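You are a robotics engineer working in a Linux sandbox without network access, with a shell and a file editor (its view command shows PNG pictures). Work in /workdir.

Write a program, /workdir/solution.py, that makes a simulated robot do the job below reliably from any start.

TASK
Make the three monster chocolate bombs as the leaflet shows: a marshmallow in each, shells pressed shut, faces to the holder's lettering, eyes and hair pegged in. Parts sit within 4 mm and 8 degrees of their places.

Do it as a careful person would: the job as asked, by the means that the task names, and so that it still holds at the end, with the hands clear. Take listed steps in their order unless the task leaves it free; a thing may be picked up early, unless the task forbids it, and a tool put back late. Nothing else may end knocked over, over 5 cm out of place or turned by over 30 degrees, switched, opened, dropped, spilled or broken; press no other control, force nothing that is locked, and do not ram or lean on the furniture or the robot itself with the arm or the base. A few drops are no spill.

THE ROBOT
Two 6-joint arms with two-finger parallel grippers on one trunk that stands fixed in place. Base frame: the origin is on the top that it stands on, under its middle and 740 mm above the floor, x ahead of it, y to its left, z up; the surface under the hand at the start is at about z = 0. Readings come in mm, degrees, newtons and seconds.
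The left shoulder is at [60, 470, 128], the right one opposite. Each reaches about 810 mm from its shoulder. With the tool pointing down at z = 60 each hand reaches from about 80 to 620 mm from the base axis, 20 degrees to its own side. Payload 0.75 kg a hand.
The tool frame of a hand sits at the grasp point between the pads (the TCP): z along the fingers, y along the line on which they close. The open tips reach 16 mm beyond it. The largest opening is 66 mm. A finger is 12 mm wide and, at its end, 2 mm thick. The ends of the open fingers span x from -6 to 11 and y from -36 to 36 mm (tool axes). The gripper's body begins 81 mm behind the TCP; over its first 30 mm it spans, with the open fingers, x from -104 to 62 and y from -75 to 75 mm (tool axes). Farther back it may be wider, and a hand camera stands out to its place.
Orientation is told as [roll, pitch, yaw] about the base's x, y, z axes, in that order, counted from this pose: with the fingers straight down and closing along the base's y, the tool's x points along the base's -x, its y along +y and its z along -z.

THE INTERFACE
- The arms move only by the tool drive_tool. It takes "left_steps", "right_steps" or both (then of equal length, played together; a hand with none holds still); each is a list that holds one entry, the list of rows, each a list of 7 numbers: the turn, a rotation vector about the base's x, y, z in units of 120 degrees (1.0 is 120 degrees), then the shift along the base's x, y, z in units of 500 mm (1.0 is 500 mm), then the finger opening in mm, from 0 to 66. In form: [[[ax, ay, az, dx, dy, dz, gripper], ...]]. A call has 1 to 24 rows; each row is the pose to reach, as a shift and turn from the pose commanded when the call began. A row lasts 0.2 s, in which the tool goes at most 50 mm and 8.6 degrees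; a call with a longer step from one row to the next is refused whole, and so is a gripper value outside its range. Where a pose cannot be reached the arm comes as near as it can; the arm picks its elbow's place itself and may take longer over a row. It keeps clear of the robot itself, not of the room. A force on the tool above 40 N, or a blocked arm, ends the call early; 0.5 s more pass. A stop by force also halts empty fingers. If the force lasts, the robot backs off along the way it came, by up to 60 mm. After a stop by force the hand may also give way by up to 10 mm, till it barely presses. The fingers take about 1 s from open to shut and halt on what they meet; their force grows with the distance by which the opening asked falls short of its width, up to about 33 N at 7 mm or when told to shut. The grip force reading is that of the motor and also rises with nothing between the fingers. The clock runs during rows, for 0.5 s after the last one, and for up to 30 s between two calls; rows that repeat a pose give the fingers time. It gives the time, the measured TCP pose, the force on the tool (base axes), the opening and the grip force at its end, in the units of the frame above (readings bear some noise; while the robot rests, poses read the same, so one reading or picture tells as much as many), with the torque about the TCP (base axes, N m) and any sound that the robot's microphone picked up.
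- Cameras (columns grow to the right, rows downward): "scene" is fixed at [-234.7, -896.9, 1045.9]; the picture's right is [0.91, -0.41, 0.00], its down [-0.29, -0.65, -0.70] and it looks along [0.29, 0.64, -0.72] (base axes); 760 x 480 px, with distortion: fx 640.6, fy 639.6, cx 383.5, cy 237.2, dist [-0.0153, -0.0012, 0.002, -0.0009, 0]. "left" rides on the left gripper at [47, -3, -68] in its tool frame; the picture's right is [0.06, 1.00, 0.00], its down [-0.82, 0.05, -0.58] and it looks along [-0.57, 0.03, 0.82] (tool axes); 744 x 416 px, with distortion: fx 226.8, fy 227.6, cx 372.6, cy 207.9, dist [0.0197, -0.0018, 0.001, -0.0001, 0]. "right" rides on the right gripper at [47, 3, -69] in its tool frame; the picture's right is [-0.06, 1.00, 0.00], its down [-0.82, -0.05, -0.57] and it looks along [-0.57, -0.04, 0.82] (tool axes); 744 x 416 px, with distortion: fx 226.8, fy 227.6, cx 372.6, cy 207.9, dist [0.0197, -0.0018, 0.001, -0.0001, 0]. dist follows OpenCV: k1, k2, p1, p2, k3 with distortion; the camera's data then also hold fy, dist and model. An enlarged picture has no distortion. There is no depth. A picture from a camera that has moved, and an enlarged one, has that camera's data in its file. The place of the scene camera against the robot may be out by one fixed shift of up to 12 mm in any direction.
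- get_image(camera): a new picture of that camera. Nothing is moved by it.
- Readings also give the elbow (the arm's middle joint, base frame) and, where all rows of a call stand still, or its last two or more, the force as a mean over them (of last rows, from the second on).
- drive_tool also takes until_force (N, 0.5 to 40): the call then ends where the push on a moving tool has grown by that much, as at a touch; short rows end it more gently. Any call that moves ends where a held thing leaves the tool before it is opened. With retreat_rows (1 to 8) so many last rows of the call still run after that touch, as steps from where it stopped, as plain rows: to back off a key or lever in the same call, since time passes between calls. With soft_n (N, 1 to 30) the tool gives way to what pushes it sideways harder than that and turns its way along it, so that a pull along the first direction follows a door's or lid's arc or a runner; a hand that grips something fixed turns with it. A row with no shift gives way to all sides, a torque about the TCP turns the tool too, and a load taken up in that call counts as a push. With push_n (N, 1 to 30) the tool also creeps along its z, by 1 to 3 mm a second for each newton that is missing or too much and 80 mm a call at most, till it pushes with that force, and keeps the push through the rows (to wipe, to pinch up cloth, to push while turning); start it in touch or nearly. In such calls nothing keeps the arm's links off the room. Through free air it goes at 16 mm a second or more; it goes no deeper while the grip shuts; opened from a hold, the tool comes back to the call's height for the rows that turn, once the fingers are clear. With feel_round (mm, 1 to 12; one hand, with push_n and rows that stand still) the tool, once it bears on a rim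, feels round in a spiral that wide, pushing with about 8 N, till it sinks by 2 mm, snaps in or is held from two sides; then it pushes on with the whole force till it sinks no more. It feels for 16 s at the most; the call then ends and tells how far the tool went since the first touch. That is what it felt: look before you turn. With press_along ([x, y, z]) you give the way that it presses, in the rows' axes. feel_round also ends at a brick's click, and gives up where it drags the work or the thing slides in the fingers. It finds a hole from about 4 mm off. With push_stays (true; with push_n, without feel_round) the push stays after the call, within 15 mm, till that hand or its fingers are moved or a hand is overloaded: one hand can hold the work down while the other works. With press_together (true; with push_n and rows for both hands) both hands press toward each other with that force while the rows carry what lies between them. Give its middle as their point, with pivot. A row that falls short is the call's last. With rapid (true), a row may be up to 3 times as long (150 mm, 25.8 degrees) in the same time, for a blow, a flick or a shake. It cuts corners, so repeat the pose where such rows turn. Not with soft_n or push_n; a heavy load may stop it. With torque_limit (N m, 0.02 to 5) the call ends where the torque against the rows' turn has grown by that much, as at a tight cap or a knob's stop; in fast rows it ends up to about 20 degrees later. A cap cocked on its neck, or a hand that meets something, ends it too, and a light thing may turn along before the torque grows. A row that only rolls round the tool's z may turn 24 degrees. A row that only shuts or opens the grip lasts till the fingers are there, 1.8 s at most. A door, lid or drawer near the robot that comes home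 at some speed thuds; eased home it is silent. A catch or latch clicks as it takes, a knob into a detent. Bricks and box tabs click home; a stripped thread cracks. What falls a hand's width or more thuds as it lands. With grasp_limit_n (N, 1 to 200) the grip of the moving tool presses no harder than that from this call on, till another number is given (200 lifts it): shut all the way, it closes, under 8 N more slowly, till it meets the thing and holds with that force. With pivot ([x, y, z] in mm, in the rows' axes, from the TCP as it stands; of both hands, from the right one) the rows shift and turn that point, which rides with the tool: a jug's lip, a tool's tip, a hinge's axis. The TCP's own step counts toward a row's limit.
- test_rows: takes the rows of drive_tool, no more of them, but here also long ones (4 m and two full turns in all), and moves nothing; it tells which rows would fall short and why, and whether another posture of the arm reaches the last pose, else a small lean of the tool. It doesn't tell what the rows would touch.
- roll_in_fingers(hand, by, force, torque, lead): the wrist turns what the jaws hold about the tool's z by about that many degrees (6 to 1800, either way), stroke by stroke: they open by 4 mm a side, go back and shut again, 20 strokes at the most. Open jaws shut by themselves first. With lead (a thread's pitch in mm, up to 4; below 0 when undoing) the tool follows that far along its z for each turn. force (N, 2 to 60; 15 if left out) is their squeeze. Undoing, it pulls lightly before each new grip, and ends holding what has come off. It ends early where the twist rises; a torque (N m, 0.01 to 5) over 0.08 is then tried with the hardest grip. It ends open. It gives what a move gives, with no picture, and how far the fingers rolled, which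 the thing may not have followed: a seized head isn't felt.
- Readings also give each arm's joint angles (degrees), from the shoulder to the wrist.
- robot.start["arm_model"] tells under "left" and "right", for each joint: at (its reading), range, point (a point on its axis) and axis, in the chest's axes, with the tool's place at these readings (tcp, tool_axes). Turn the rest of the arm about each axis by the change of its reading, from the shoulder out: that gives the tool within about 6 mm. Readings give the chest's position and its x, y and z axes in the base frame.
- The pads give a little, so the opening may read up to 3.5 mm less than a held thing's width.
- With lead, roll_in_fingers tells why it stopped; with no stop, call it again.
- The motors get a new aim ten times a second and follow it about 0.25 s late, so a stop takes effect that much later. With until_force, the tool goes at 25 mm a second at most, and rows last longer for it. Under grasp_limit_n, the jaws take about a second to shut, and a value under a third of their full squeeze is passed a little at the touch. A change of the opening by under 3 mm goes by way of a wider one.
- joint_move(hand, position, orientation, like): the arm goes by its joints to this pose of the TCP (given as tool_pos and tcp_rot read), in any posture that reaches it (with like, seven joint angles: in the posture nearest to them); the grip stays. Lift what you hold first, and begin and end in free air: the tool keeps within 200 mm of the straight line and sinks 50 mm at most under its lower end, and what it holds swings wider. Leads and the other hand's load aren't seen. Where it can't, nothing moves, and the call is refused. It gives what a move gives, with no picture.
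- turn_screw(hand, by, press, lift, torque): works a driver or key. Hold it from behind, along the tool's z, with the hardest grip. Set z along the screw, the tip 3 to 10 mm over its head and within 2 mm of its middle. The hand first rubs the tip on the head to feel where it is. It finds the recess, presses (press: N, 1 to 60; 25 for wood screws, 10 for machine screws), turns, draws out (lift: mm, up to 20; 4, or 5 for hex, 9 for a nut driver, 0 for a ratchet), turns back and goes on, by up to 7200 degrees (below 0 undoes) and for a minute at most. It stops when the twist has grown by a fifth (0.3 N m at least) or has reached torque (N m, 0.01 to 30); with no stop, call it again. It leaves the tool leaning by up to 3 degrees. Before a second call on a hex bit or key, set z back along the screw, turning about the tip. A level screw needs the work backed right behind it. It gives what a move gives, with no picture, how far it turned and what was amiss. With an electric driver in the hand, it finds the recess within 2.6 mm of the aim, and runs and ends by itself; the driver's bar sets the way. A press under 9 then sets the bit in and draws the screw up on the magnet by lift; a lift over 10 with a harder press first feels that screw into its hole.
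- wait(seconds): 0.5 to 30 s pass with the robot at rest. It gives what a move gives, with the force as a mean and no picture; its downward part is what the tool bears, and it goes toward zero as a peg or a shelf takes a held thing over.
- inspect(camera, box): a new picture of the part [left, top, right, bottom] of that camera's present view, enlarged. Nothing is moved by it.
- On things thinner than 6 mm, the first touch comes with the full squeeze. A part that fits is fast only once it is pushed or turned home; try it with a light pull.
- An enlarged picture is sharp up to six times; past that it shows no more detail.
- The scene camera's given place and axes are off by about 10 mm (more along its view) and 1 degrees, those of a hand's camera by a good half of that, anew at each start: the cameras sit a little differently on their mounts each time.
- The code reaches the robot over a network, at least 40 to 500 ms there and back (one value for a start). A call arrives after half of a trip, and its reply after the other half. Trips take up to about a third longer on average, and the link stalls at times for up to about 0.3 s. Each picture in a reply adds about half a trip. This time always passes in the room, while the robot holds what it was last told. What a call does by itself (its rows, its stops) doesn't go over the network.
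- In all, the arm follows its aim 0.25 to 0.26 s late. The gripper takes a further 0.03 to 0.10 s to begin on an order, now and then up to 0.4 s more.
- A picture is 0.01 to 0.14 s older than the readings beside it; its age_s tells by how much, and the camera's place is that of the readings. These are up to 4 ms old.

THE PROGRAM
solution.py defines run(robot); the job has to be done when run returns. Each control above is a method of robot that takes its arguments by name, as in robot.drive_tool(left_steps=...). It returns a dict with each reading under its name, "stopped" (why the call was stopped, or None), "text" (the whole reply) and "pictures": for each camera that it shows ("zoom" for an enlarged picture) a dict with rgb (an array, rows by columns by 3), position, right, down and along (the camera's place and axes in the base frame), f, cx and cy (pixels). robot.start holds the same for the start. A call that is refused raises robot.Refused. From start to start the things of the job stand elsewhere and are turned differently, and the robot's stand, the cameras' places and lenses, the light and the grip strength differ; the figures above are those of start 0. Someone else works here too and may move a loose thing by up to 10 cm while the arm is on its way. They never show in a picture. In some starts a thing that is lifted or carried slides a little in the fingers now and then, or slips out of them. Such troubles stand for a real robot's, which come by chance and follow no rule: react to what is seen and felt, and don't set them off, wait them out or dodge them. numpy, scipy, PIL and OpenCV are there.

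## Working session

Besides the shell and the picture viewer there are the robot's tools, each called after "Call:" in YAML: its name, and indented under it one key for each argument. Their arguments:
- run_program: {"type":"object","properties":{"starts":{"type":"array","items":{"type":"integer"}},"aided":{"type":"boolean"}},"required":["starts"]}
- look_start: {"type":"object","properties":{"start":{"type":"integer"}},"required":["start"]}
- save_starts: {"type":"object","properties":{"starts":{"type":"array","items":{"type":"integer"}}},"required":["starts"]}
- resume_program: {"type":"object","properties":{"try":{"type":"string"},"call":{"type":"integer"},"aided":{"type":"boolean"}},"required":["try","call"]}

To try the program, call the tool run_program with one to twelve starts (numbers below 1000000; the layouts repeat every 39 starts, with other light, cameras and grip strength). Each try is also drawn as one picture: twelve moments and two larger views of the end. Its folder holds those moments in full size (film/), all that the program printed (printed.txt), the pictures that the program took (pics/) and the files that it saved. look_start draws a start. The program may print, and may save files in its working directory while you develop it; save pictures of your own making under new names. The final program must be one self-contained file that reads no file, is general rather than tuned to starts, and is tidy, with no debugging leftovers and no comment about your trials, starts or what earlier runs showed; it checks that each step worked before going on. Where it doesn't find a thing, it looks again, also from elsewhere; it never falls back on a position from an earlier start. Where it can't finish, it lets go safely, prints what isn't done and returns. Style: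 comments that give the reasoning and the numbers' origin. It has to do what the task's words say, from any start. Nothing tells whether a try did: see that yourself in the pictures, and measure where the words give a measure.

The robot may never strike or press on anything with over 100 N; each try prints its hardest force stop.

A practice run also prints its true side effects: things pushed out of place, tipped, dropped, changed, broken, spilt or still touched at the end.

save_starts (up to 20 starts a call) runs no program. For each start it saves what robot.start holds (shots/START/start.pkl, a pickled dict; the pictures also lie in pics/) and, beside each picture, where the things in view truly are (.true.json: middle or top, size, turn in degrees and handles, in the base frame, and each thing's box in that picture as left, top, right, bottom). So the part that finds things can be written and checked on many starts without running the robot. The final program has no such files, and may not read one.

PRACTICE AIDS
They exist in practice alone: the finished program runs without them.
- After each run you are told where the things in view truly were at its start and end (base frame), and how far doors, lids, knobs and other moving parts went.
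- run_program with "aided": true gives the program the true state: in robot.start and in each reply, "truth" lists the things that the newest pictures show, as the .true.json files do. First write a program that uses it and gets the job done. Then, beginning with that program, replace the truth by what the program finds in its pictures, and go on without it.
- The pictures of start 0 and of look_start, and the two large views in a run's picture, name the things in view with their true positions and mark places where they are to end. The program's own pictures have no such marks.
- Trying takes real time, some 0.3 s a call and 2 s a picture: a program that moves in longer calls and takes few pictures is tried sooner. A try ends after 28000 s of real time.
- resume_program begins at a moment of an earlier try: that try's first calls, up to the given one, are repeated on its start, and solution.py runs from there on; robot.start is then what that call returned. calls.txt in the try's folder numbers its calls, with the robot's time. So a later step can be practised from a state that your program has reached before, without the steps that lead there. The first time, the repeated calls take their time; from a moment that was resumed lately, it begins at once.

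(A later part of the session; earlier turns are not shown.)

```bash
cd /workdir; W=200 ./nt.sh 042_start128 305 480; cat nt.sh sm.sh; cat src/dev_log.py
```

```text
307 descend 3 miss [0.1 0.5 -0.9] rot 0.7 F [-1 1 4]
311 truth mm[383 83 45] t0 y54; pB[384 84 38] t0 y25;
311 follow mm 0.97 ok moved [-1.1 -1.1 1.6 -0.4 0 0] [386.4 82.7 36.4] tilt 0.4@85 yaw -19
311 base pB 0.94 ok moved [-0.1 -0.4 -0 -0.2 -0.1 -0] [387.3 83.5 26.3] tilt 0.3@120 yaw -19
311 PLAN gF [419 348 28] tilt 1 cost 2.6 left lean 15 to goal [331.9 -77.2 49.2] tilt 0.1@124 yaw -19 0.3s
313 truth
313 follow gF 0.82 ok moved [-0.4 0.1 0.2 -0.2 0.6 0] [418 348.1 16.6] tilt 1.3@28 yaw -178
317 descend 4 miss [-0.2 -0.5 -1.3] rot 0.2 F [0 -2 7] 0>-0.0/7
318 grip 52.9
322 truth gB[327 -76 38] t0 y-44; mm[327 -77 45] t0 y87;
322 hold gF 0.68 ok gap 52.9 moved [0.2 -0.5 0.4 0.1 -0.1 0.4] [333.8 -36.8 83.1] tilt 0.5@107 yaw -19
322 base gB 0.81 ok moved [-0.5 0.5 1.1 -0.1 -0 0] [331.4 -76.8 27.4] tilt 0.1@116 yaw -19
322 follow mm 0.97 ok moved [-0.1 0.1 1.7 -0.2 -0 -0] [331.7 -77.5 38] tilt 0.2@98 yaw -19
325 descend 3 miss [-0 -0 -1.3] rot 0.4 F [-1 2 1]
329 bear 6 miss [-2.6 2.1 -2] gap 53.2 0>-1.0/3 0>3.1/5 3>2.2/7 0>-0.1/4 
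332 truth gB[323 -38 65] t7 y-44; mm[325 -38 73] t7 y88;
332 hold gF 0.79 ok gap 53.2 moved [0 -0 0 0.6 0.1 0.1] [328.9 -38.3 78.9] tilt 0.4@-88 yaw -19
332 base gB 0 BAD moved [0 1 0 0 0 0] [331.4 -75.8 26.3] tilt 0.0@116 yaw -19
332 TROUBLE the place for the gF is not as it was
332 DO put_back
333 grip 53.2
338 descend 2 miss [-1.6 1.4 -20.6] rot 0.7 F [1 -1 6] 0>0.2/6
340 DO settle_doubt
340 DO recheck
343 truth
343 base gB 0.03 BAD moved [-1.1 -2.6 -0.2 0.1 -0 -0] [330.4 -79.4 26.1] tilt 0.1@-111 yaw -19
345 truth
345 base gB 0 BAD moved [1.5 -2.6 0 0.1 0 -0] [333 -79.4 26.3] tilt 0.1@-66 yaw -19
347 truth
347 base gB 0 BAD moved [-1 0.3 0 -0 -0 -0] [330.4 -76.5 26.3] tilt 0.0@176 yaw -19
347 DO recheck
349 truth
349 base gB 0 BAD moved [-1.6 -0.5 0.1 0 -0 0] [329.8 -77.3 26.4] tilt 0.0@-173 yaw -19
351 truth
351 base gB 0 BAD moved [-0.7 -2.6 -0.2 0.1 -0 -0] [330.7 -79.4 26.1] tilt 0.1@-106 yaw -19
353 truth
353 base gB 0.03 BAD moved [1.4 -3.1 0 0.1 0 -0] [332.8 -79.8 26.3] tilt 0.1@-67 yaw -19
353 DO search_seats
355 truth
355 id g [331 -77 54] 1 gF/48:0.16 gF^/139:0.06 gF^/163:0.05
357 truth
357 id g [331 -77 54] 2 gF/46:0.08 gF^/144:0.08 gF^/178:0.04
359 truth oB[355 3 38] t0 y9; mm[355 3 45] t0 y-29;
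359 id g [360 3 53] 1 gF/48:0.33 gF^/145:0.34 gF^/177:0.32
362 truth oB[355 3 38] t0 y9; mm[355 3 45] t0 y-29;
362 id g [360 3 53] 2 gF^/174:0.33 gF/29:0.13 gF^/143:0.16
364 truth mm[383 83 45] t0 y54; pB[384 84 38] t0 y25;
364 id g [387 84 53] 1 gF/12:0.16 gF^/170:0.22 gF^/155:0.18
366 truth mm[383 83 45] t0 y54; pB[384 84 38] t0 y25;
366 id g [387 84 53] 2 gF^/133:0.23 gF^/168:0.15 gF/19:0.08
366 TROUBLE the gB has left its place
370 truth
370 id g [331 -77 35] 1 gF/24:0.07 gF^/161:0.10 gF^/137:0.07
372 truth
372 id g [331 -77 35] 2 gF/48:0.11 gB/3:0.05 gF^/172:0.04
378 spots dark[421 317]0.43 white[86 131]0.74 white[26 179]0.73 white[193 32]0.69 white[21 73]0.66 white[152 -110]0.51 white[150 269]0.48 white[228 19]0.47 white[146 131]0.38 white[135 159]0.37 white[
381 truth
381 id white [193 32 21] 1 mm/88:0.18 mm/0:0.16 eye/0:0.14
383 truth
383 id white [193 32 21] 2 eye/127:0.16 eye/46:0.15 mm/88:0.13
383 spots dark[421 317]0.43 white[86 131]0.74 white[26 179]0.73 white[193 32]0.69 white[21 73]0.66 white[152 -110]0.51 white[150 269]0.48 white[228 19]0.47 white[146 131]0.38 white[135 159]0.37 white[
385 truth
385 id white [152 -111 21] 1 mm/93:0.28 eye/87:0.22 mm/0:0.16
387 truth
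387 id white [152 -111 21] 2 mm/93:0.14 eye/88:0.14 mm/0:0.09
387 spots dark[421 317]0.43 white[86 131]0.74 white[26 179]0.73 white[193 32]0.69 white[21 73]0.66 white[152 -110]0.51 white[150 269]0.48 white[228 19]0.47 white[146 131]0.38 white[135 159]0.37 white[
389 truth
389 id white [228 19 21] 1 mm/0:0.00 mm/94:0.00 eye/0:0.00
391 truth
391 id white [228 19 21] 2 mm/0:0.00 mm/94:0.00 eye/0:0.00
391 spots dark[421 317]0.43 white[86 131]0.74 white[26 179]0.73 white[193 32]0.69 white[21 73]0.66 white[152 -110]0.51 white[150 269]0.48 white[228 19]0.47 white[146 131]0.38 white[135 159]0.37 white[
393 truth
393 id white [140 -86 11] 1 eye/53:0.19 mm/86:0.19 eye/94:0.14
395 truth
395 id white [140 -86 11] 2 mm/88:0.16 eye/124:0.16 eye/88:0.11
397 truth
397 id white [332 -78 45] 1 eye/82:0.43 eye/119:0.41 eye/39:0.40
399 truth
399 id white [332 -78 45] 2 mm/105:0.37 eye/122:0.33 eye/89:0.31
405 spots g[424 355]0.28 dark[419 319]0.56 white[25 97]0.64 white[54 313]0.62 white[152 -64]0.60 white[150 128]0.57 white[148 267]0.52 white[185 109]0.52 white[113 249]0.45 white[139 155]0.42 white[14
408 truth
408 id white [152 -65 21] 1 eye/116:0.17 mm/88:0.16 eye/88:0.13
410 truth
410 id white [152 -65 21] 2 eye/127:0.11 mm/88:0.09 eye/48:0.07
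410 spots g[424 355]0.28 dark[419 319]0.56 white[25 97]0.64 white[54 313]0.62 white[152 -64]0.60 white[150 128]0.57 white[148 267]0.52 white[185 109]0.52 white[113 249]0.45 white[139 155]0.42 white[14
412 truth
412 id white [185 109 21] 1 eye/124:0.17 eye/96:0.15 mm/0:0.13
415 truth
415 id white [185 109 21] 2 eye/94:0.16 mm/83:0.13 eye/47:0.12
415 spots g[424 355]0.28 dark[419 319]0.56 white[25 97]0.64 white[54 313]0.62 white[152 -64]0.60 white[150 128]0.57 white[148 267]0.52 white[185 109]0.52 white[113 249]0.45 white[139 155]0.42 white[14
417 truth
417 id white [139 -41 10] 1 eye/124:0.19 mm/94:0.14 eye/91:0.14
420 truth
420 id white [139 -41 10] 2 eye/124:0.17 mm/89:0.17 eye/51:0.13
420 spots g[424 355]0.28 dark[419 319]0.56 white[25 97]0.64 white[54 313]0.62 white[152 -64]0.60 white[150 128]0.57 white[148 267]0.52 white[185 109]0.52 white[113 249]0.45 white[139 155]0.42 white[14
422 truth
422 id white [144 12 20] 1 mm/85:0.29 eye/56:0.29 eye/121:0.29
424 truth
424 id white [144 12 20] 2 eye/49:0.17 eye/76:0.16 mm/85:0.15
427 truth gB[422 349 24] t0 y158; mm[420 349 31] t0 y-70;
427 id g [418 348 25] 1 gF/2:0.71 gB/24:0.58 gB/25:0.58
427 -> gF [422.2 349.4 47.5] tilt 1.6@4 yaw -176
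433 spots dark[586 154]0.78 dark[425 380]0.60 dark[381 136]0.56 dark[428 119]0.49 white[262 435]0.92 white[228 456]0.90 white[52 341]0.84 white[202 478]0.83 white[544 214]0.67 white[234 427]0.59 white
435 truth
435 id white [262 435 9] 1 mm/86:0.22 mm/0:0.11 eye/0:0.05
438 truth
438 id white [262 435 9] 2 mm/88:0.09 mm/0:0.06 eye/0:0.03
438 spots dark[586 154]0.78 dark[425 380]0.60 dark[381 136]0.56 dark[428 119]0.49 white[262 435]0.92 white[228 456]0.90 white[52 341]0.84 white[202 478]0.83 white[544 214]0.67 white[234 427]0.59 white
440 truth
440 id white [229 457 9] 1 mm/0:0.00 mm/90:0.00 eye/0:0.00
443 truth
443 id white [229 457 9] 2 mm/0:0.00 mm/90:0.00 eye/0:0.00
443 spots dark[586 154]0.78 dark[425 380]0.60 dark[381 136]0.56 dark[428 119]0.49 white[262 435]0.92 white[228 456]0.90 white[52 341]0.84 white[202 478]0.83 white[544 214]0.67 white[234 427]0.59 white
445 truth
445 id white [544 214 9] 1 eye/122:0.21 mm/82:0.19 eye/49:0.17
447 truth
447 id white [544 214 9] 2 mm/95:0.16 eye/123:0.15 eye/53:0.14
447 spots dark[586 154]0.78 dark[425 380]0.60 dark[381 136]0.56 dark[428 119]0.49 white[262 435]0.92 white[228 456]0.90 white[52 341]0.84 white[202 478]0.83 white[544 214]0.67 white[234 427]0.59 white
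449 truth
449 id white [234 427 9] 1 mm/89:0.07 mm/0:0.06 eye/0:0.00
452 truth
452 id white [234 427 9] 2 eye/54:0.10 mm/91:0.10 eye/91:0.09
452 DO search_seats
455 truth
455 id g [332 -78 35] 1 gB/29:0.06 gB/4:0.05 gB/19:0.05
457 truth
457 id g [332 -78 35] 2 gB/32:0.04 gB/9:0.04 gB/11:0.03
459 truth oB[355 3 38] t0 y9; mm[355 3 45] t0 y-29;
459 id g [360 3 53] 1 gB/1:0.55 gB^/178:0.43 gB/32:0.23
461 truth oB[355 3 38] t0 y9; mm[355 3 45] t0 y-29;
461 id g [360 3 53] 2 gB/1:0.60 gB/1:0.60 gB/32:0.29
464 truth oB[355 3 38] t0 y9; mm[355 3 45] t0 y-29;
464 id g [360 3 53] 3 gB/0:0.60 gB/0:0.60 gB/26:0.27
464 -> gB [359.9 1.9 36.9] tilt 0.3@2 yaw 158
464 PLAN gB [360 2 37] tilt 0 cost 0.1 right lean 7 to goal [332.4 -78.3 26.3] tilt 0.0@0 yaw -19 0.3s
468 truth oB[355 3 38] t0 y9; mm[355 3 45] t0 y-29;
468 follow gB 0.77 ok moved [-0.6 0.5 -0.4 -0.1 -0.4 0] [359.3 2.4 25] tilt 0.2@150 yaw 158
471 descend 3 miss [1 -0.4 0.6] rot 0.7 F [1 2 2]
472 grip 53.4
475 truth oB[286 -78 66] t1 y11; mm[286 -77 73] t1 y-27;
475 hold gB 0.53 BAD gap 53.4 moved [0 0 0 0 0 0] [291.6 -79.1 53.6] tilt 0.4@92 yaw 160
475 TROUBLE the gB is not in the fingers as it was
475 DO put_back
476 grip 53.4
#!/bin/bash
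# nt.sh RUN FROM TO [grep -E pattern]
awk -v a=$2 -v b=$3 '{n=substr($1,2)+0} /^\[/ && n>=a && n<=b' /workdir/runs/$1/notes.txt | grep -E "${4:-.}" | sed -E 's/^\[([0-9]+) [0-9]+s\]/\1/; s/  */ /g; s/\[ /[/g; s/ \]/]/g; s/pegged ca/eye/g; s/hair tuft/tuft/g; s/large mar|marshmallow/mm/g; s/ (bo(t(t(om?)?)?)?)( shell)?/B/g; s/ (fa(c(e( s(h(ell)?)?)?)?)?)/F/g; s/, upside down,/^/g; s/green/g/g; s/orange/o/g; s/purple/p/g; s/check_//; s/\.0([] ;])/\1/g; s/\.([] ])/\1/g' | cut -c1-${W:-200}
#!/bin/bash
# sm.sh NNN : troubles of all runs with that number
for d in /workdir/runs/$1_*; do r=$(basename $d); echo "== $r"; W=${W:-150} /workdir/nt.sh $r 0 9999 "TROUBLE|STOPPED|CRASH|VERDICT|END|RESULT| via |DO (search|find)|out of reach$2"; done


# ================= development only =================
import builtins, pickle, time, traceback, os, json
np.set_printoptions(precision=2, suppress=True, linewidth=220)
class Tap:
    def __init__(s, robot):
        s.robot = robot; s.start = robot.start; s.Refused = robot.Refused; s.f = open('log.pkl', 'wb'); s.notes = open('notes.txt', 'w')
        s.n = 0; s.clock = robot.start.get('clock', 0); s.t0 = time.time(); s.truth = None; s.fit = 0; s.troubles = 0
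    def say(s, *a): s.troubles += a[0] == 'TROUBLE'; builtins.print(f'[{s.n} {s.clock:.0f}s]', *a, file=s.notes, flush=True)
    def dump(s, **k): pickle.dump(dict(k, n=s.n), s.f); s.f.flush()
    def __getattr__(s, name):
        def call(**k):
            assert s.n < 1100 and s.troubles < 10, 'dev limit'
            r = getattr(s.robot, name)(**k); s.n += 1; s.clock = r.get('clock', s.clock); s.truth = r.get('truth'); s.reply = r
            if r.get('stopped'): s.say('STOPPED', r['stopped'][:200])
            more = [l for l in r.get('text', '').split('\n') if l and name == 'drive_tool' and not l.startswith(('left_', 'right_', 'chest', 'clock', 'left joints', 'right joints', 'stops so', 'truth', 'stopped', 'clock'))]
            if more: s.say('TEXT', [m[:200] for m in more])
            return r
        return call
def desc(T): return f'{place(T).round(1)} tilt {angle(axis_of(T), Z):.1f}@{heading(axis_of(T)):.0f} yaw {heading(T[:3, 0]):.0f}'
def spy(owner, name, after=None, before=None):
    old = owner[name] if isinstance(owner, dict) else getattr(owner, name, None)
    if old is None: return
    def new(*a, **k):
        b = before(*a, **k) if before else None
        r = old(*a, **k)
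        if after: after(r, b, *a, **k)
        return r
    owner.__setitem__(name, new) if isinstance(owner, dict) else setattr(owner, name, new)
ARM_KEYS = 'zero_error base mount told_mount finger_mount aim bias opening lead read gap'.split()
def state(job):
    W = job.world
    return dict(slabs={k: W.slabs.get(globals()[k]) for k in ('HOLDER', 'MAT', 'BOARD', 'LEAFLET')}, parts=[(p.kind.name, p.pose, p.shut) for p in W.parts],
                arms=[tuple(getattr(a, k) for k in ARM_KEYS) for a in job.arms], held=job.held and (W.parts.index(job.held), job.held.hold),
                seats=[s.part and W.parts.index(s.part) for s in job.seats])
def restore(job, st):
    W = job.world; KN = {k.name: k for k in KINDS + OVERTURNED}
    W.slabs.update({globals()[k]: T for k, T in st['slabs'].items()}); W.parts[:] = [Part(KN[n], T) for n, T, _ in st['parts']]
    for p, e in zip(W.parts, st['parts']): p.shut = e[2]
    for a, vals in zip(job.arms, st['arms']): a.__dict__.update(zip(ARM_KEYS, vals))
    for s, i in zip(job.seats, st['seats']): s.part = None if i is None else W.parts[i]
def verdict(robot, say, rb):
    truth = robot.get_image(camera='scene').get('truth')
    if not truth: return
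    h = next(t for t in truth if 'holder' in t['name']); H = shift([*h['centre'][:2], 0]) @ turn(Z, h['yaw']); worst = []; yaws = []
    def local(t): return apply(inverse(H), [t['centre']])[0]
    def near(name, p):
        c = [t for t in truth if name in t['name']]
        if not c: worst.append((0, 0, name + '?')); return np.array(p)
        t = min(c, key=lambda t: norm(local(t) - p)); worst.append((round(float(norm(local(t) - p)), 1), min(t.get('tilt') or 0, 180 - (t.get('tilt') or 0) if 'marsh' in name else 999), name)); return local(t)
    for colour, x in zip(COLOURS, (-85, 0, 85)):
        near(colour + ' bottom', [x, 0, 38]); near('marsh', [x, 0, 45]); a, b, c = near('eye', [x + 9.5, -4.3, 78]), near('eye', [x - 9.5, -4.3, 78]), near('tuft', [x, 13.2, 81])
        yaws.append(int(round((heading(a - b) + wrap(heading(c - (a + b) / 2) - 90)) / 2)))
    text = f"VERDICT off {max(worst)[::2]} tilt {max(w[1] for w in worst)} yaws {yaws} unseen {sum('?' in w[2] for w in worst)} troubles {rb.troubles}"
    say(text); builtins.print(text)
real_run = run
def run(robot):
    rb = Tap(robot); say = rb.say; G = globals()
    if robot.start.get('clock', 0) > 1:
        path, n = open('/workdir/resume.txt').read().split(); f = open(f'/workdir/runs/{path}/log.pkl', 'rb'); rb.n = int(n)
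        rb.start = pickle.load(f)['start']
        while True:
            e = pickle.load(f)
            if e['what'] == 'plan' and e['n'] == rb.n: break
        Job.calibrate = lambda job: restore(job, e['state']) or 1; stock = Job.take_stock
        Job.take_stock = lambda job, views, *a: views == 1 or stock(job, views, *a)
    rb.dump(what='start', start=rb.start)
    def on_look(v, b, job, arm, points=None):
        v.n = rb.n; rb.dump(what='view', hand=arm.hand, jpg=cv2.imencode('.jpg', v.rgb[..., ::-1], [1, 93, cv2.IMWRITE_JPEG_SAMPLING_FACTOR, cv2.IMWRITE_JPEG_SAMPLING_FACTOR_444])[1], f=v.f, centre=v.centre, read=v.read, gap=v.gap, zoom=points is not None, state=state(job), truth=rb.truth)
        if rb.truth and points is not None and any(s.part for s in job.seats):
            say('      truth', *[f"{t['name'][:9]}{np.round(t['centre'], 1)} t{t.get('tilt')} y{t.get('yaw')};" for t in rb.truth if 'centre' in t and 'holder' not in t['name'] and norm(np.subtract(t['centre'], points.mean(0))[:2]) < 42])
    spy(Job, 'look', on_look)
    def on_drive(r, b, arm, postures, opening=None, pace=1.0, push=None, **k):
        rb.dump(what='drive', hand=arm.hand, before=b, goal=postures[-1] - arm.zero_error, aim=arm.aim, read=arm.read, sag=arm.sag(arm.read), pace=pace, push=push, force=arm.force, bias=arm.bias, ok=r)
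        if push is not None: rb.pushes.append(f'{push}>{arm.above(arm.forward(postures[-1])):.1f}/{arm.force[2]:.0f}')
    rb.pushes = []
    spy(Arm, 'drive', on_drive, lambda arm, *a, **k: (arm.read, arm.aim))
    spy(Arm, 'nudge', lambda r, b, arm, miss: rb.dump(what='nudge', miss=miss, moved=apply(arm.pose, [TIP])[0] - b), lambda arm, miss: apply(arm.pose, [TIP])[0])
    spy(Arm, 'descend', lambda r, b, arm, T, *a, **k: say('   descend', rb.n - b, 'miss', arm.miss(T).round(1), 'rot', norm(rotation_between(arm.pose, T)).round(1), 'F', arm.force.round(0), *rb.pushes), lambda *a, **k: (rb.pushes.clear(), rb.n)[1])
    spy(Arm, 'bear_down', lambda r, b, arm, T, f: say('   bear', f, 'miss', arm.miss(T).round(1), 'gap', arm.gap, *rb.pushes, 'SNAP' * arm.snapped), lambda *a, **k: rb.pushes.clear())
    spy(G, 'covered', lambda r, b, seat, view: say('   covered', seat.kind.name, r))
    spy(G, 'upright_in', lambda r, b, seat, view: r or say('   upright', seat.kind.name, r))
    spy(Arm, 'grip', lambda r, b, arm, o, **k: o or say('   grip', arm.gap))
    spy(G, 'find_mount', lambda r, b, arm, v: say('mount', arm.hand, round(r, 2), place(arm.mount) - place(arm.told_mount)))
    spy(Job, 'calibrate', lambda r, b, job: say('calibrated', [a.zero_error for a in job.arms], *[desc(T) for T in job.world.slabs.values()]))
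    spy(G, 'find_spots', lambda r, b, *a, **k: say('spots', *[f'{s.family}{s.point[:2].astype(int)}{s.strength:.2f}' for s in r]))
    def on_id(r, b, kinds, point, views, *a):
        family = kinds[0].family
        say(' id', family, point.round(), len(views), *[f'{k.name}/{angle(axis_of(T), Z):.0f}:{s + k.usual:.2f}' for s, k, T in r[:3]]); rb.dump(what='identify', family=family, point=point, views=[v.n for v in views], result=[(s, k.name, T) for s, k, T in r])
    spy(G, 'identify', on_id)
    spy(Job, 'examine', lambda r, b, job, spot: [say('  ->', r.kind.name, r.centre.round(1), desc(r.pose).split('] ')[1]) for r in job.world.parts[b:]], lambda job, spot: len(job.world.parts))
    def on_fit(r, b, shape, T, views, *a, **k):
        rb.fit = r[1]; rb.last = r[0]
        if shape in (HOLDER, BOARD) and (len(views) > 1 or views[0].f > 240): say('   slab', round(r[1], 2), 'moved', twist_between(T, r[0]).round(1)); rb.dump(what='slab', kind='HOLDER' if shape is HOLDER else 'BOARD', prior=T, pose=r[0], view=views[0].n, score=r[1])
    spy(G, 'fit', on_fit)
    def on_refit(r, b, kind, T, view, *a, **k):
        names = [f.name for f in traceback.extract_stack()]
        if 'check_hold' not in names: log_fit('follow' if 'follow' in names else 'hang' if 'lifts_bomb' in names else 'base', kind, T, *r, view)
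        else: rb.holds.append(r)
    def log_fit(who, kind, T, found, score, view, more=''):
        say('  ', who, kind.name[:12], round(score, 2), 'ok' if sound(kind, score) else 'BAD', more, 'moved', twist_between(T, found).round(1), desc(found)); rb.dump(what=who, kind=kind.name, prior=T, pose=found, view=view.n, score=score)
    spy(G, 'refit', on_refit); rb.holds = []
    def on_hold(r, b, part, view):
        log_fit('hold', part.kind, view.tool @ b, view.tool @ part.hold, max(rb.fit, rb.holds[0][1]), view, f'gap {view.gap}'); rb.holds.clear()
    spy(G, 'check_hold', on_hold, lambda part, view: part.hold)
    def on_plan(leg, b, job, goal):
        T = leg.part.pose @ leg.grasp
        say('PLAN', goal.kind.name, leg.part.centre.round(), f'tilt {angle(axis_of(leg.part.pose), Z):.0f} cost {leg.cost:.1f}', leg.arm.hand, f'lean {angle(axis_of(T), -Z):.0f}', 'to goal' if leg.seat is goal else 'via', desc(leg.seat.pose), f'{time.process_time() - b:.1f}s')
    spy(Job, 'plan', on_plan, lambda job, goal: (rb.dump(what='plan', state=state(job)), time.process_time())[1])
    G['print'] = lambda *a: (say('TROUBLE' if a[0] == 'Trouble:' else 'RESULT', *[str(x)[:170] + (' CRASH ' + traceback.format_exc()[-700:] if isinstance(x, ValueError) else '') for x in a[a[0] == 'Trouble:':]]), a[0] == 'Trouble:' or builtins.print(a[0][:90]))
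    for name in ('put_back', 'search_all', 'find_slab', 'settle_doubt', 'straighten', 'recheck', 'lifts_bomb', 'square_up', 'search_seats'): spy(Job, name, None, lambda *a, name=name: say('DO', name))
    if 'experiment' in G: experiment(rb)
    try:
        real_run(rb)
    except Exception:
        say('CRASH', traceback.format_exc()[-900:]); builtins.print('CRASH', traceback.format_exc()[-100:])
    try: verdict(robot, say, rb)
    except Exception: say('VERDICT failed', traceback.format_exc()[-300:])
```

```bash
cd /workdir; cat t96.py; echo ------; cat t95.py; echo ------; cat exp/jolt2.py; ls runs | tail -32; grep -h " J " runs/042*/notes.txt | head -20
```

```text
import glob,re,numpy as np
for d in sorted(glob.glob('runs/041*')):
    L=open(d+'/notes.txt').read().split('\n'); seq=[]; groups=[]
    for l in L:
        if 'PLAN' in l and seq: groups.append(seq); seq=[]
        if '  J ' in l or (seq and (' bear ' in l or ' descend ' in l or 'snap' in l)): seq.append(l)
    if seq: groups.append(seq)
    for g in groups:
        out=[]; last=None; first=None
        for l in g:
            if '  J ' not in l:
                out.append('<'+l.split(']',1)[1].split()[0]+'>'); continue
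            def get(name):
                m=re.search(name+r'[^\[]*\[\s*([-\d.]+)\s+([-\d.]+)\s+([-\d.]+)\s*\]t(\w+)',l); return m and (np.array([float(x) for x in m.groups()[:3]]),m[4])
            b=get(r'(?:green bot|orange bo|purple bo)'); m=get('large mar'); f=get(r'(?:green fac|orange fa|purple fa)')
            if not(b and m): continue
            if first is None: first=b[0].copy()
            gap=l.split('  J ')[1].split()[0]
            now=f"b{(b[0]-first).astype(int).tolist()}t{b[1]} m{(m[0]-b[0])[:2].astype(int).tolist()}".replace(', ',',')
            if now!=last: out.append(f"g{gap} "+now+(f" f{(f[0]-b[0]).astype(int).tolist()}t{f[1]}".replace(', ',',') if f else ''))
            last=now
        print(d[-3:],' | '.join(out[:14]))
------
from lv import *
import re
rows=[]
for d in sorted(glob.glob('runs/03[23489]*')+glob.glob('runs/04*')):
    E=events(d[5:]); notes=open(d+'/notes.txt').read().split('\n'); seen={0:[],1:[],2:[]}
    for e in E:
        if e['what']=='view' and e.get('truth') and e['state']['seats']:
            T=e['truth']; S=e['state']['seats']
            for k in range(3):
                b=[t for t in T if COLOURS[k]+' bottom' in t['name'] and abs(t['centre'][2]-38)<4]
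                if not b or S[3+k] is None: continue
                m=[t for t in T if 'marsh' in t['name'] and abs(t['centre'][2]-45)<4 and norm(np.subtract(t['centre'],b[0]['centre'])[:2])<15]
                if m: seen[k].append((e['n'],np.subtract(m[0]['centre'],b[0]['centre'])[:2],S[6+k] is not None,np.array(b[0]['centre'][:2]),e))
    for k in range(3):
        plans=[int(l[1:].split()[0]) for l in notes if f'PLAN {COLOURS[k]} face' in l]
        if not plans: continue
        n0=plans[-1]; L=[l for l in notes if l.startswith('[') and n0<=int(l[1:].split()[0])<n0+24 and (' bear ' in l or ' descend ' in l)]
        nb=[int(l[1:].split()[0]) for l in L if ' bear ' in l]
        if not nb: continue
        a=[s for s in seen[k] if s[0]<nb[0]]; b=[s for s in seen[k] if s[0]>nb[0]]
        if not a or len(b)<3: continue
        before=np.mean([s[1] for s in a[-1:]],0); after=np.mean([s[1] for s in b],0)
        tool=mkarm(a[-1][4]['hand'],a[-1][4]['state']).forward(a[-1][4]['read'])
        mv=after-before
        rows.append((round(float(norm(mv)),1),round(float(norm(after)),1),d[5:],k,'tool xy',(mv@tool[:2,:2]).round(1),'bowl',(b[0][3]-a[-1][3])@tool[:2,:2].round(1),re.sub(r'\s+',' ',' | '.join(l.split(']',1)[1] for l in L[1:3]))))
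print(len(rows),np.sort([r[1] for r in rows])[-15:],np.median([r[1] for r in rows]))
rows.sort(key=lambda r:-r[0])
for r in rows[:22]+rows[-10:]: print(*r)
pickle.dump(rows,open('mmrows.pkl','wb'))
------

def experiment(rb):
    state = dict(on=None)
    def after(r, b, arm, *a, **k):
        if state['on'] is not None:
            t = rb.robot.inspect(camera=arm.hand, box=[248, 60, 496, 200]).get('truth') or []
            p = state['on']; t = [x for x in t if 'centre' in x and 'holder' not in x['name'] and norm(np.subtract(x['centre'], p)[:2]) < 12]
            rb.say('  J', f'{arm.gap:.1f}', arm.force.round(0), arm.tip.round(1), *[f"{x['name'][:9]}{np.round(x['centre'])}t{x.get('tilt')}" for x in sorted(t, key=lambda x: x['centre'][2])])
    spy(Arm, 'send', after)
    def start(r, b, job, arm, seat):
        state['on'] = place(seat.pose) if seat.kind.faced and isinstance(seat.base, Seat) else None
        after(0, 0, arm)
    spy(Job, 'lead_in', start)
    spy(Job, 'put', lambda *a: state.update(on=None))
    Job.straighten = lambda *a: True
    due = Job.due; Job.due = lambda job, seat: not seat.kind.pegged and due(job, seat)
    Job.find_holder = lambda job: None
039_start105
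039_start106
039_start107
039_start108
039_start110
039_start111
039_start112
039_start99
040_start113
040_start114
040_start115
040_start116
040_start117
040_start118
040_start119
040_start120
040_start121
040_start122
041_start123
041_start124
041_start125
041_start126
041_start127
041_start128
042_start123
042_start124
042_start126
042_start128
042_start129
042_start130
042_start131
042_start132
[261 499s]   J 52.5 [0. 1. 7.] [289.6  89.9  50.3] green bot[290.  91.  37.]t0 large mar[289.  90.  45.]t0
[262 501s]   J 52.5 [ 0. -1.  0.] [289.6  90.   50.5] green bot[290.  92.  38.]t0 large mar[289.  91.  45.]t0
[263 503s]   J 60.7 [ 0.  0. -1.] [289.8  90.9  50.6] green bot[290.  92.  38.]t0 large mar[290.  90.  45.]t0
[264 505s]   J 60.7 [-0. -0. -4.] [289.   91.9  78.6] green bot[290.  92.  38.]t0 large mar[290.  90.  45.]t0
[294 561s]   J 53.2 [-0. -1.  4.] [293.8   7.1  50.5] orange bo[291.   7.  39.]t5 large mar[291.   8.  46.]t5
[295 563s]   J 53.2 [ 0. -1. -1.] [293.7   7.6  50.6] orange bo[291.   8.  39.]t5 large mar[291.   9.  46.]t5
[296 565s]   J 60.5 [-0. -1. -1.] [293.7   8.2  50.8] orange bo[290.   8.  38.]t0 large mar[290.   9.  45.]t0
[297 567s]   J 60.5 [-1.  0. -4.] [293.    9.7  77.8] orange bo[290.   8.  38.]t0 large mar[290.   9.  45.]t0
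[327 628s]   J 52.9 [ 1. -3.  5.] [293.  -82.   49.8] purple bo[290. -79.  38.]t2 large mar[291. -80.  45.]t2
[328 631s]   J 52.9 [-2.  5. -1.] [292.4 -80.9  49.7] purple bo[290. -79.  38.]t3 large mar[291. -80.  46.]t3
[329 633s]   J 60.5 [-1.  3. -1.] [292.9 -81.   50.1] purple bo[290. -79.  38.]t0 large mar[291. -80.  45.]t0
[330 635s]   J 60.5 [-0.  0. -3.] [291.2 -80.1  75.6] purple bo[290. -79.  38.]t0 large mar[291. -80.  45.]t0
[262 502s]   J 53.3 [0. 1. 6.] [138.9  94.3  48.1] green bot[136.  93.  38.]t0 large mar[134.  93.  45.]t0
[263 504s]   J 53.3 [ 0.  0. -2.] [138.6  95.4  49.3] green bot[136.  93.  38.]t0 large mar[134.  93.  45.]t0
[264 506s]   J 60.2 [-0.  0. -1.] [138.6  95.1  49.6] green bot[136.  93.  38.]t0 large mar[134.  93.  45.]t0
[265 508s]   J 60.2 [ 0.  0. -2.] [138.8  94.   80.1] green bot[136.  93.  38.]t0 large mar[134.  93.  45.]t0
[292 554s]   J 54.1 [-1.  1.  4.] [222.6 103.9  48.6] orange bo[220. 100.  37.]t0 large mar[220. 100.  45.]t0
[293 557s]   J 53.9 [-1.  1. -2.] [222.4 105.1  49.5] orange bo[219. 102.  38.]t0 large mar[219. 101.  45.]t0
[294 558s]   J 60.0 [ 0.  0. -1.] [223.  104.5  49.7] orange bo[219. 101.  38.]t0 large mar[219. 101.  45.]t0
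[295 561s]   J 60.0 [ 0. -0. -2.] [223.4 105.   81.6] orange bo[219. 101.  38.]t0 large mar[219. 101.  45.]t0
```

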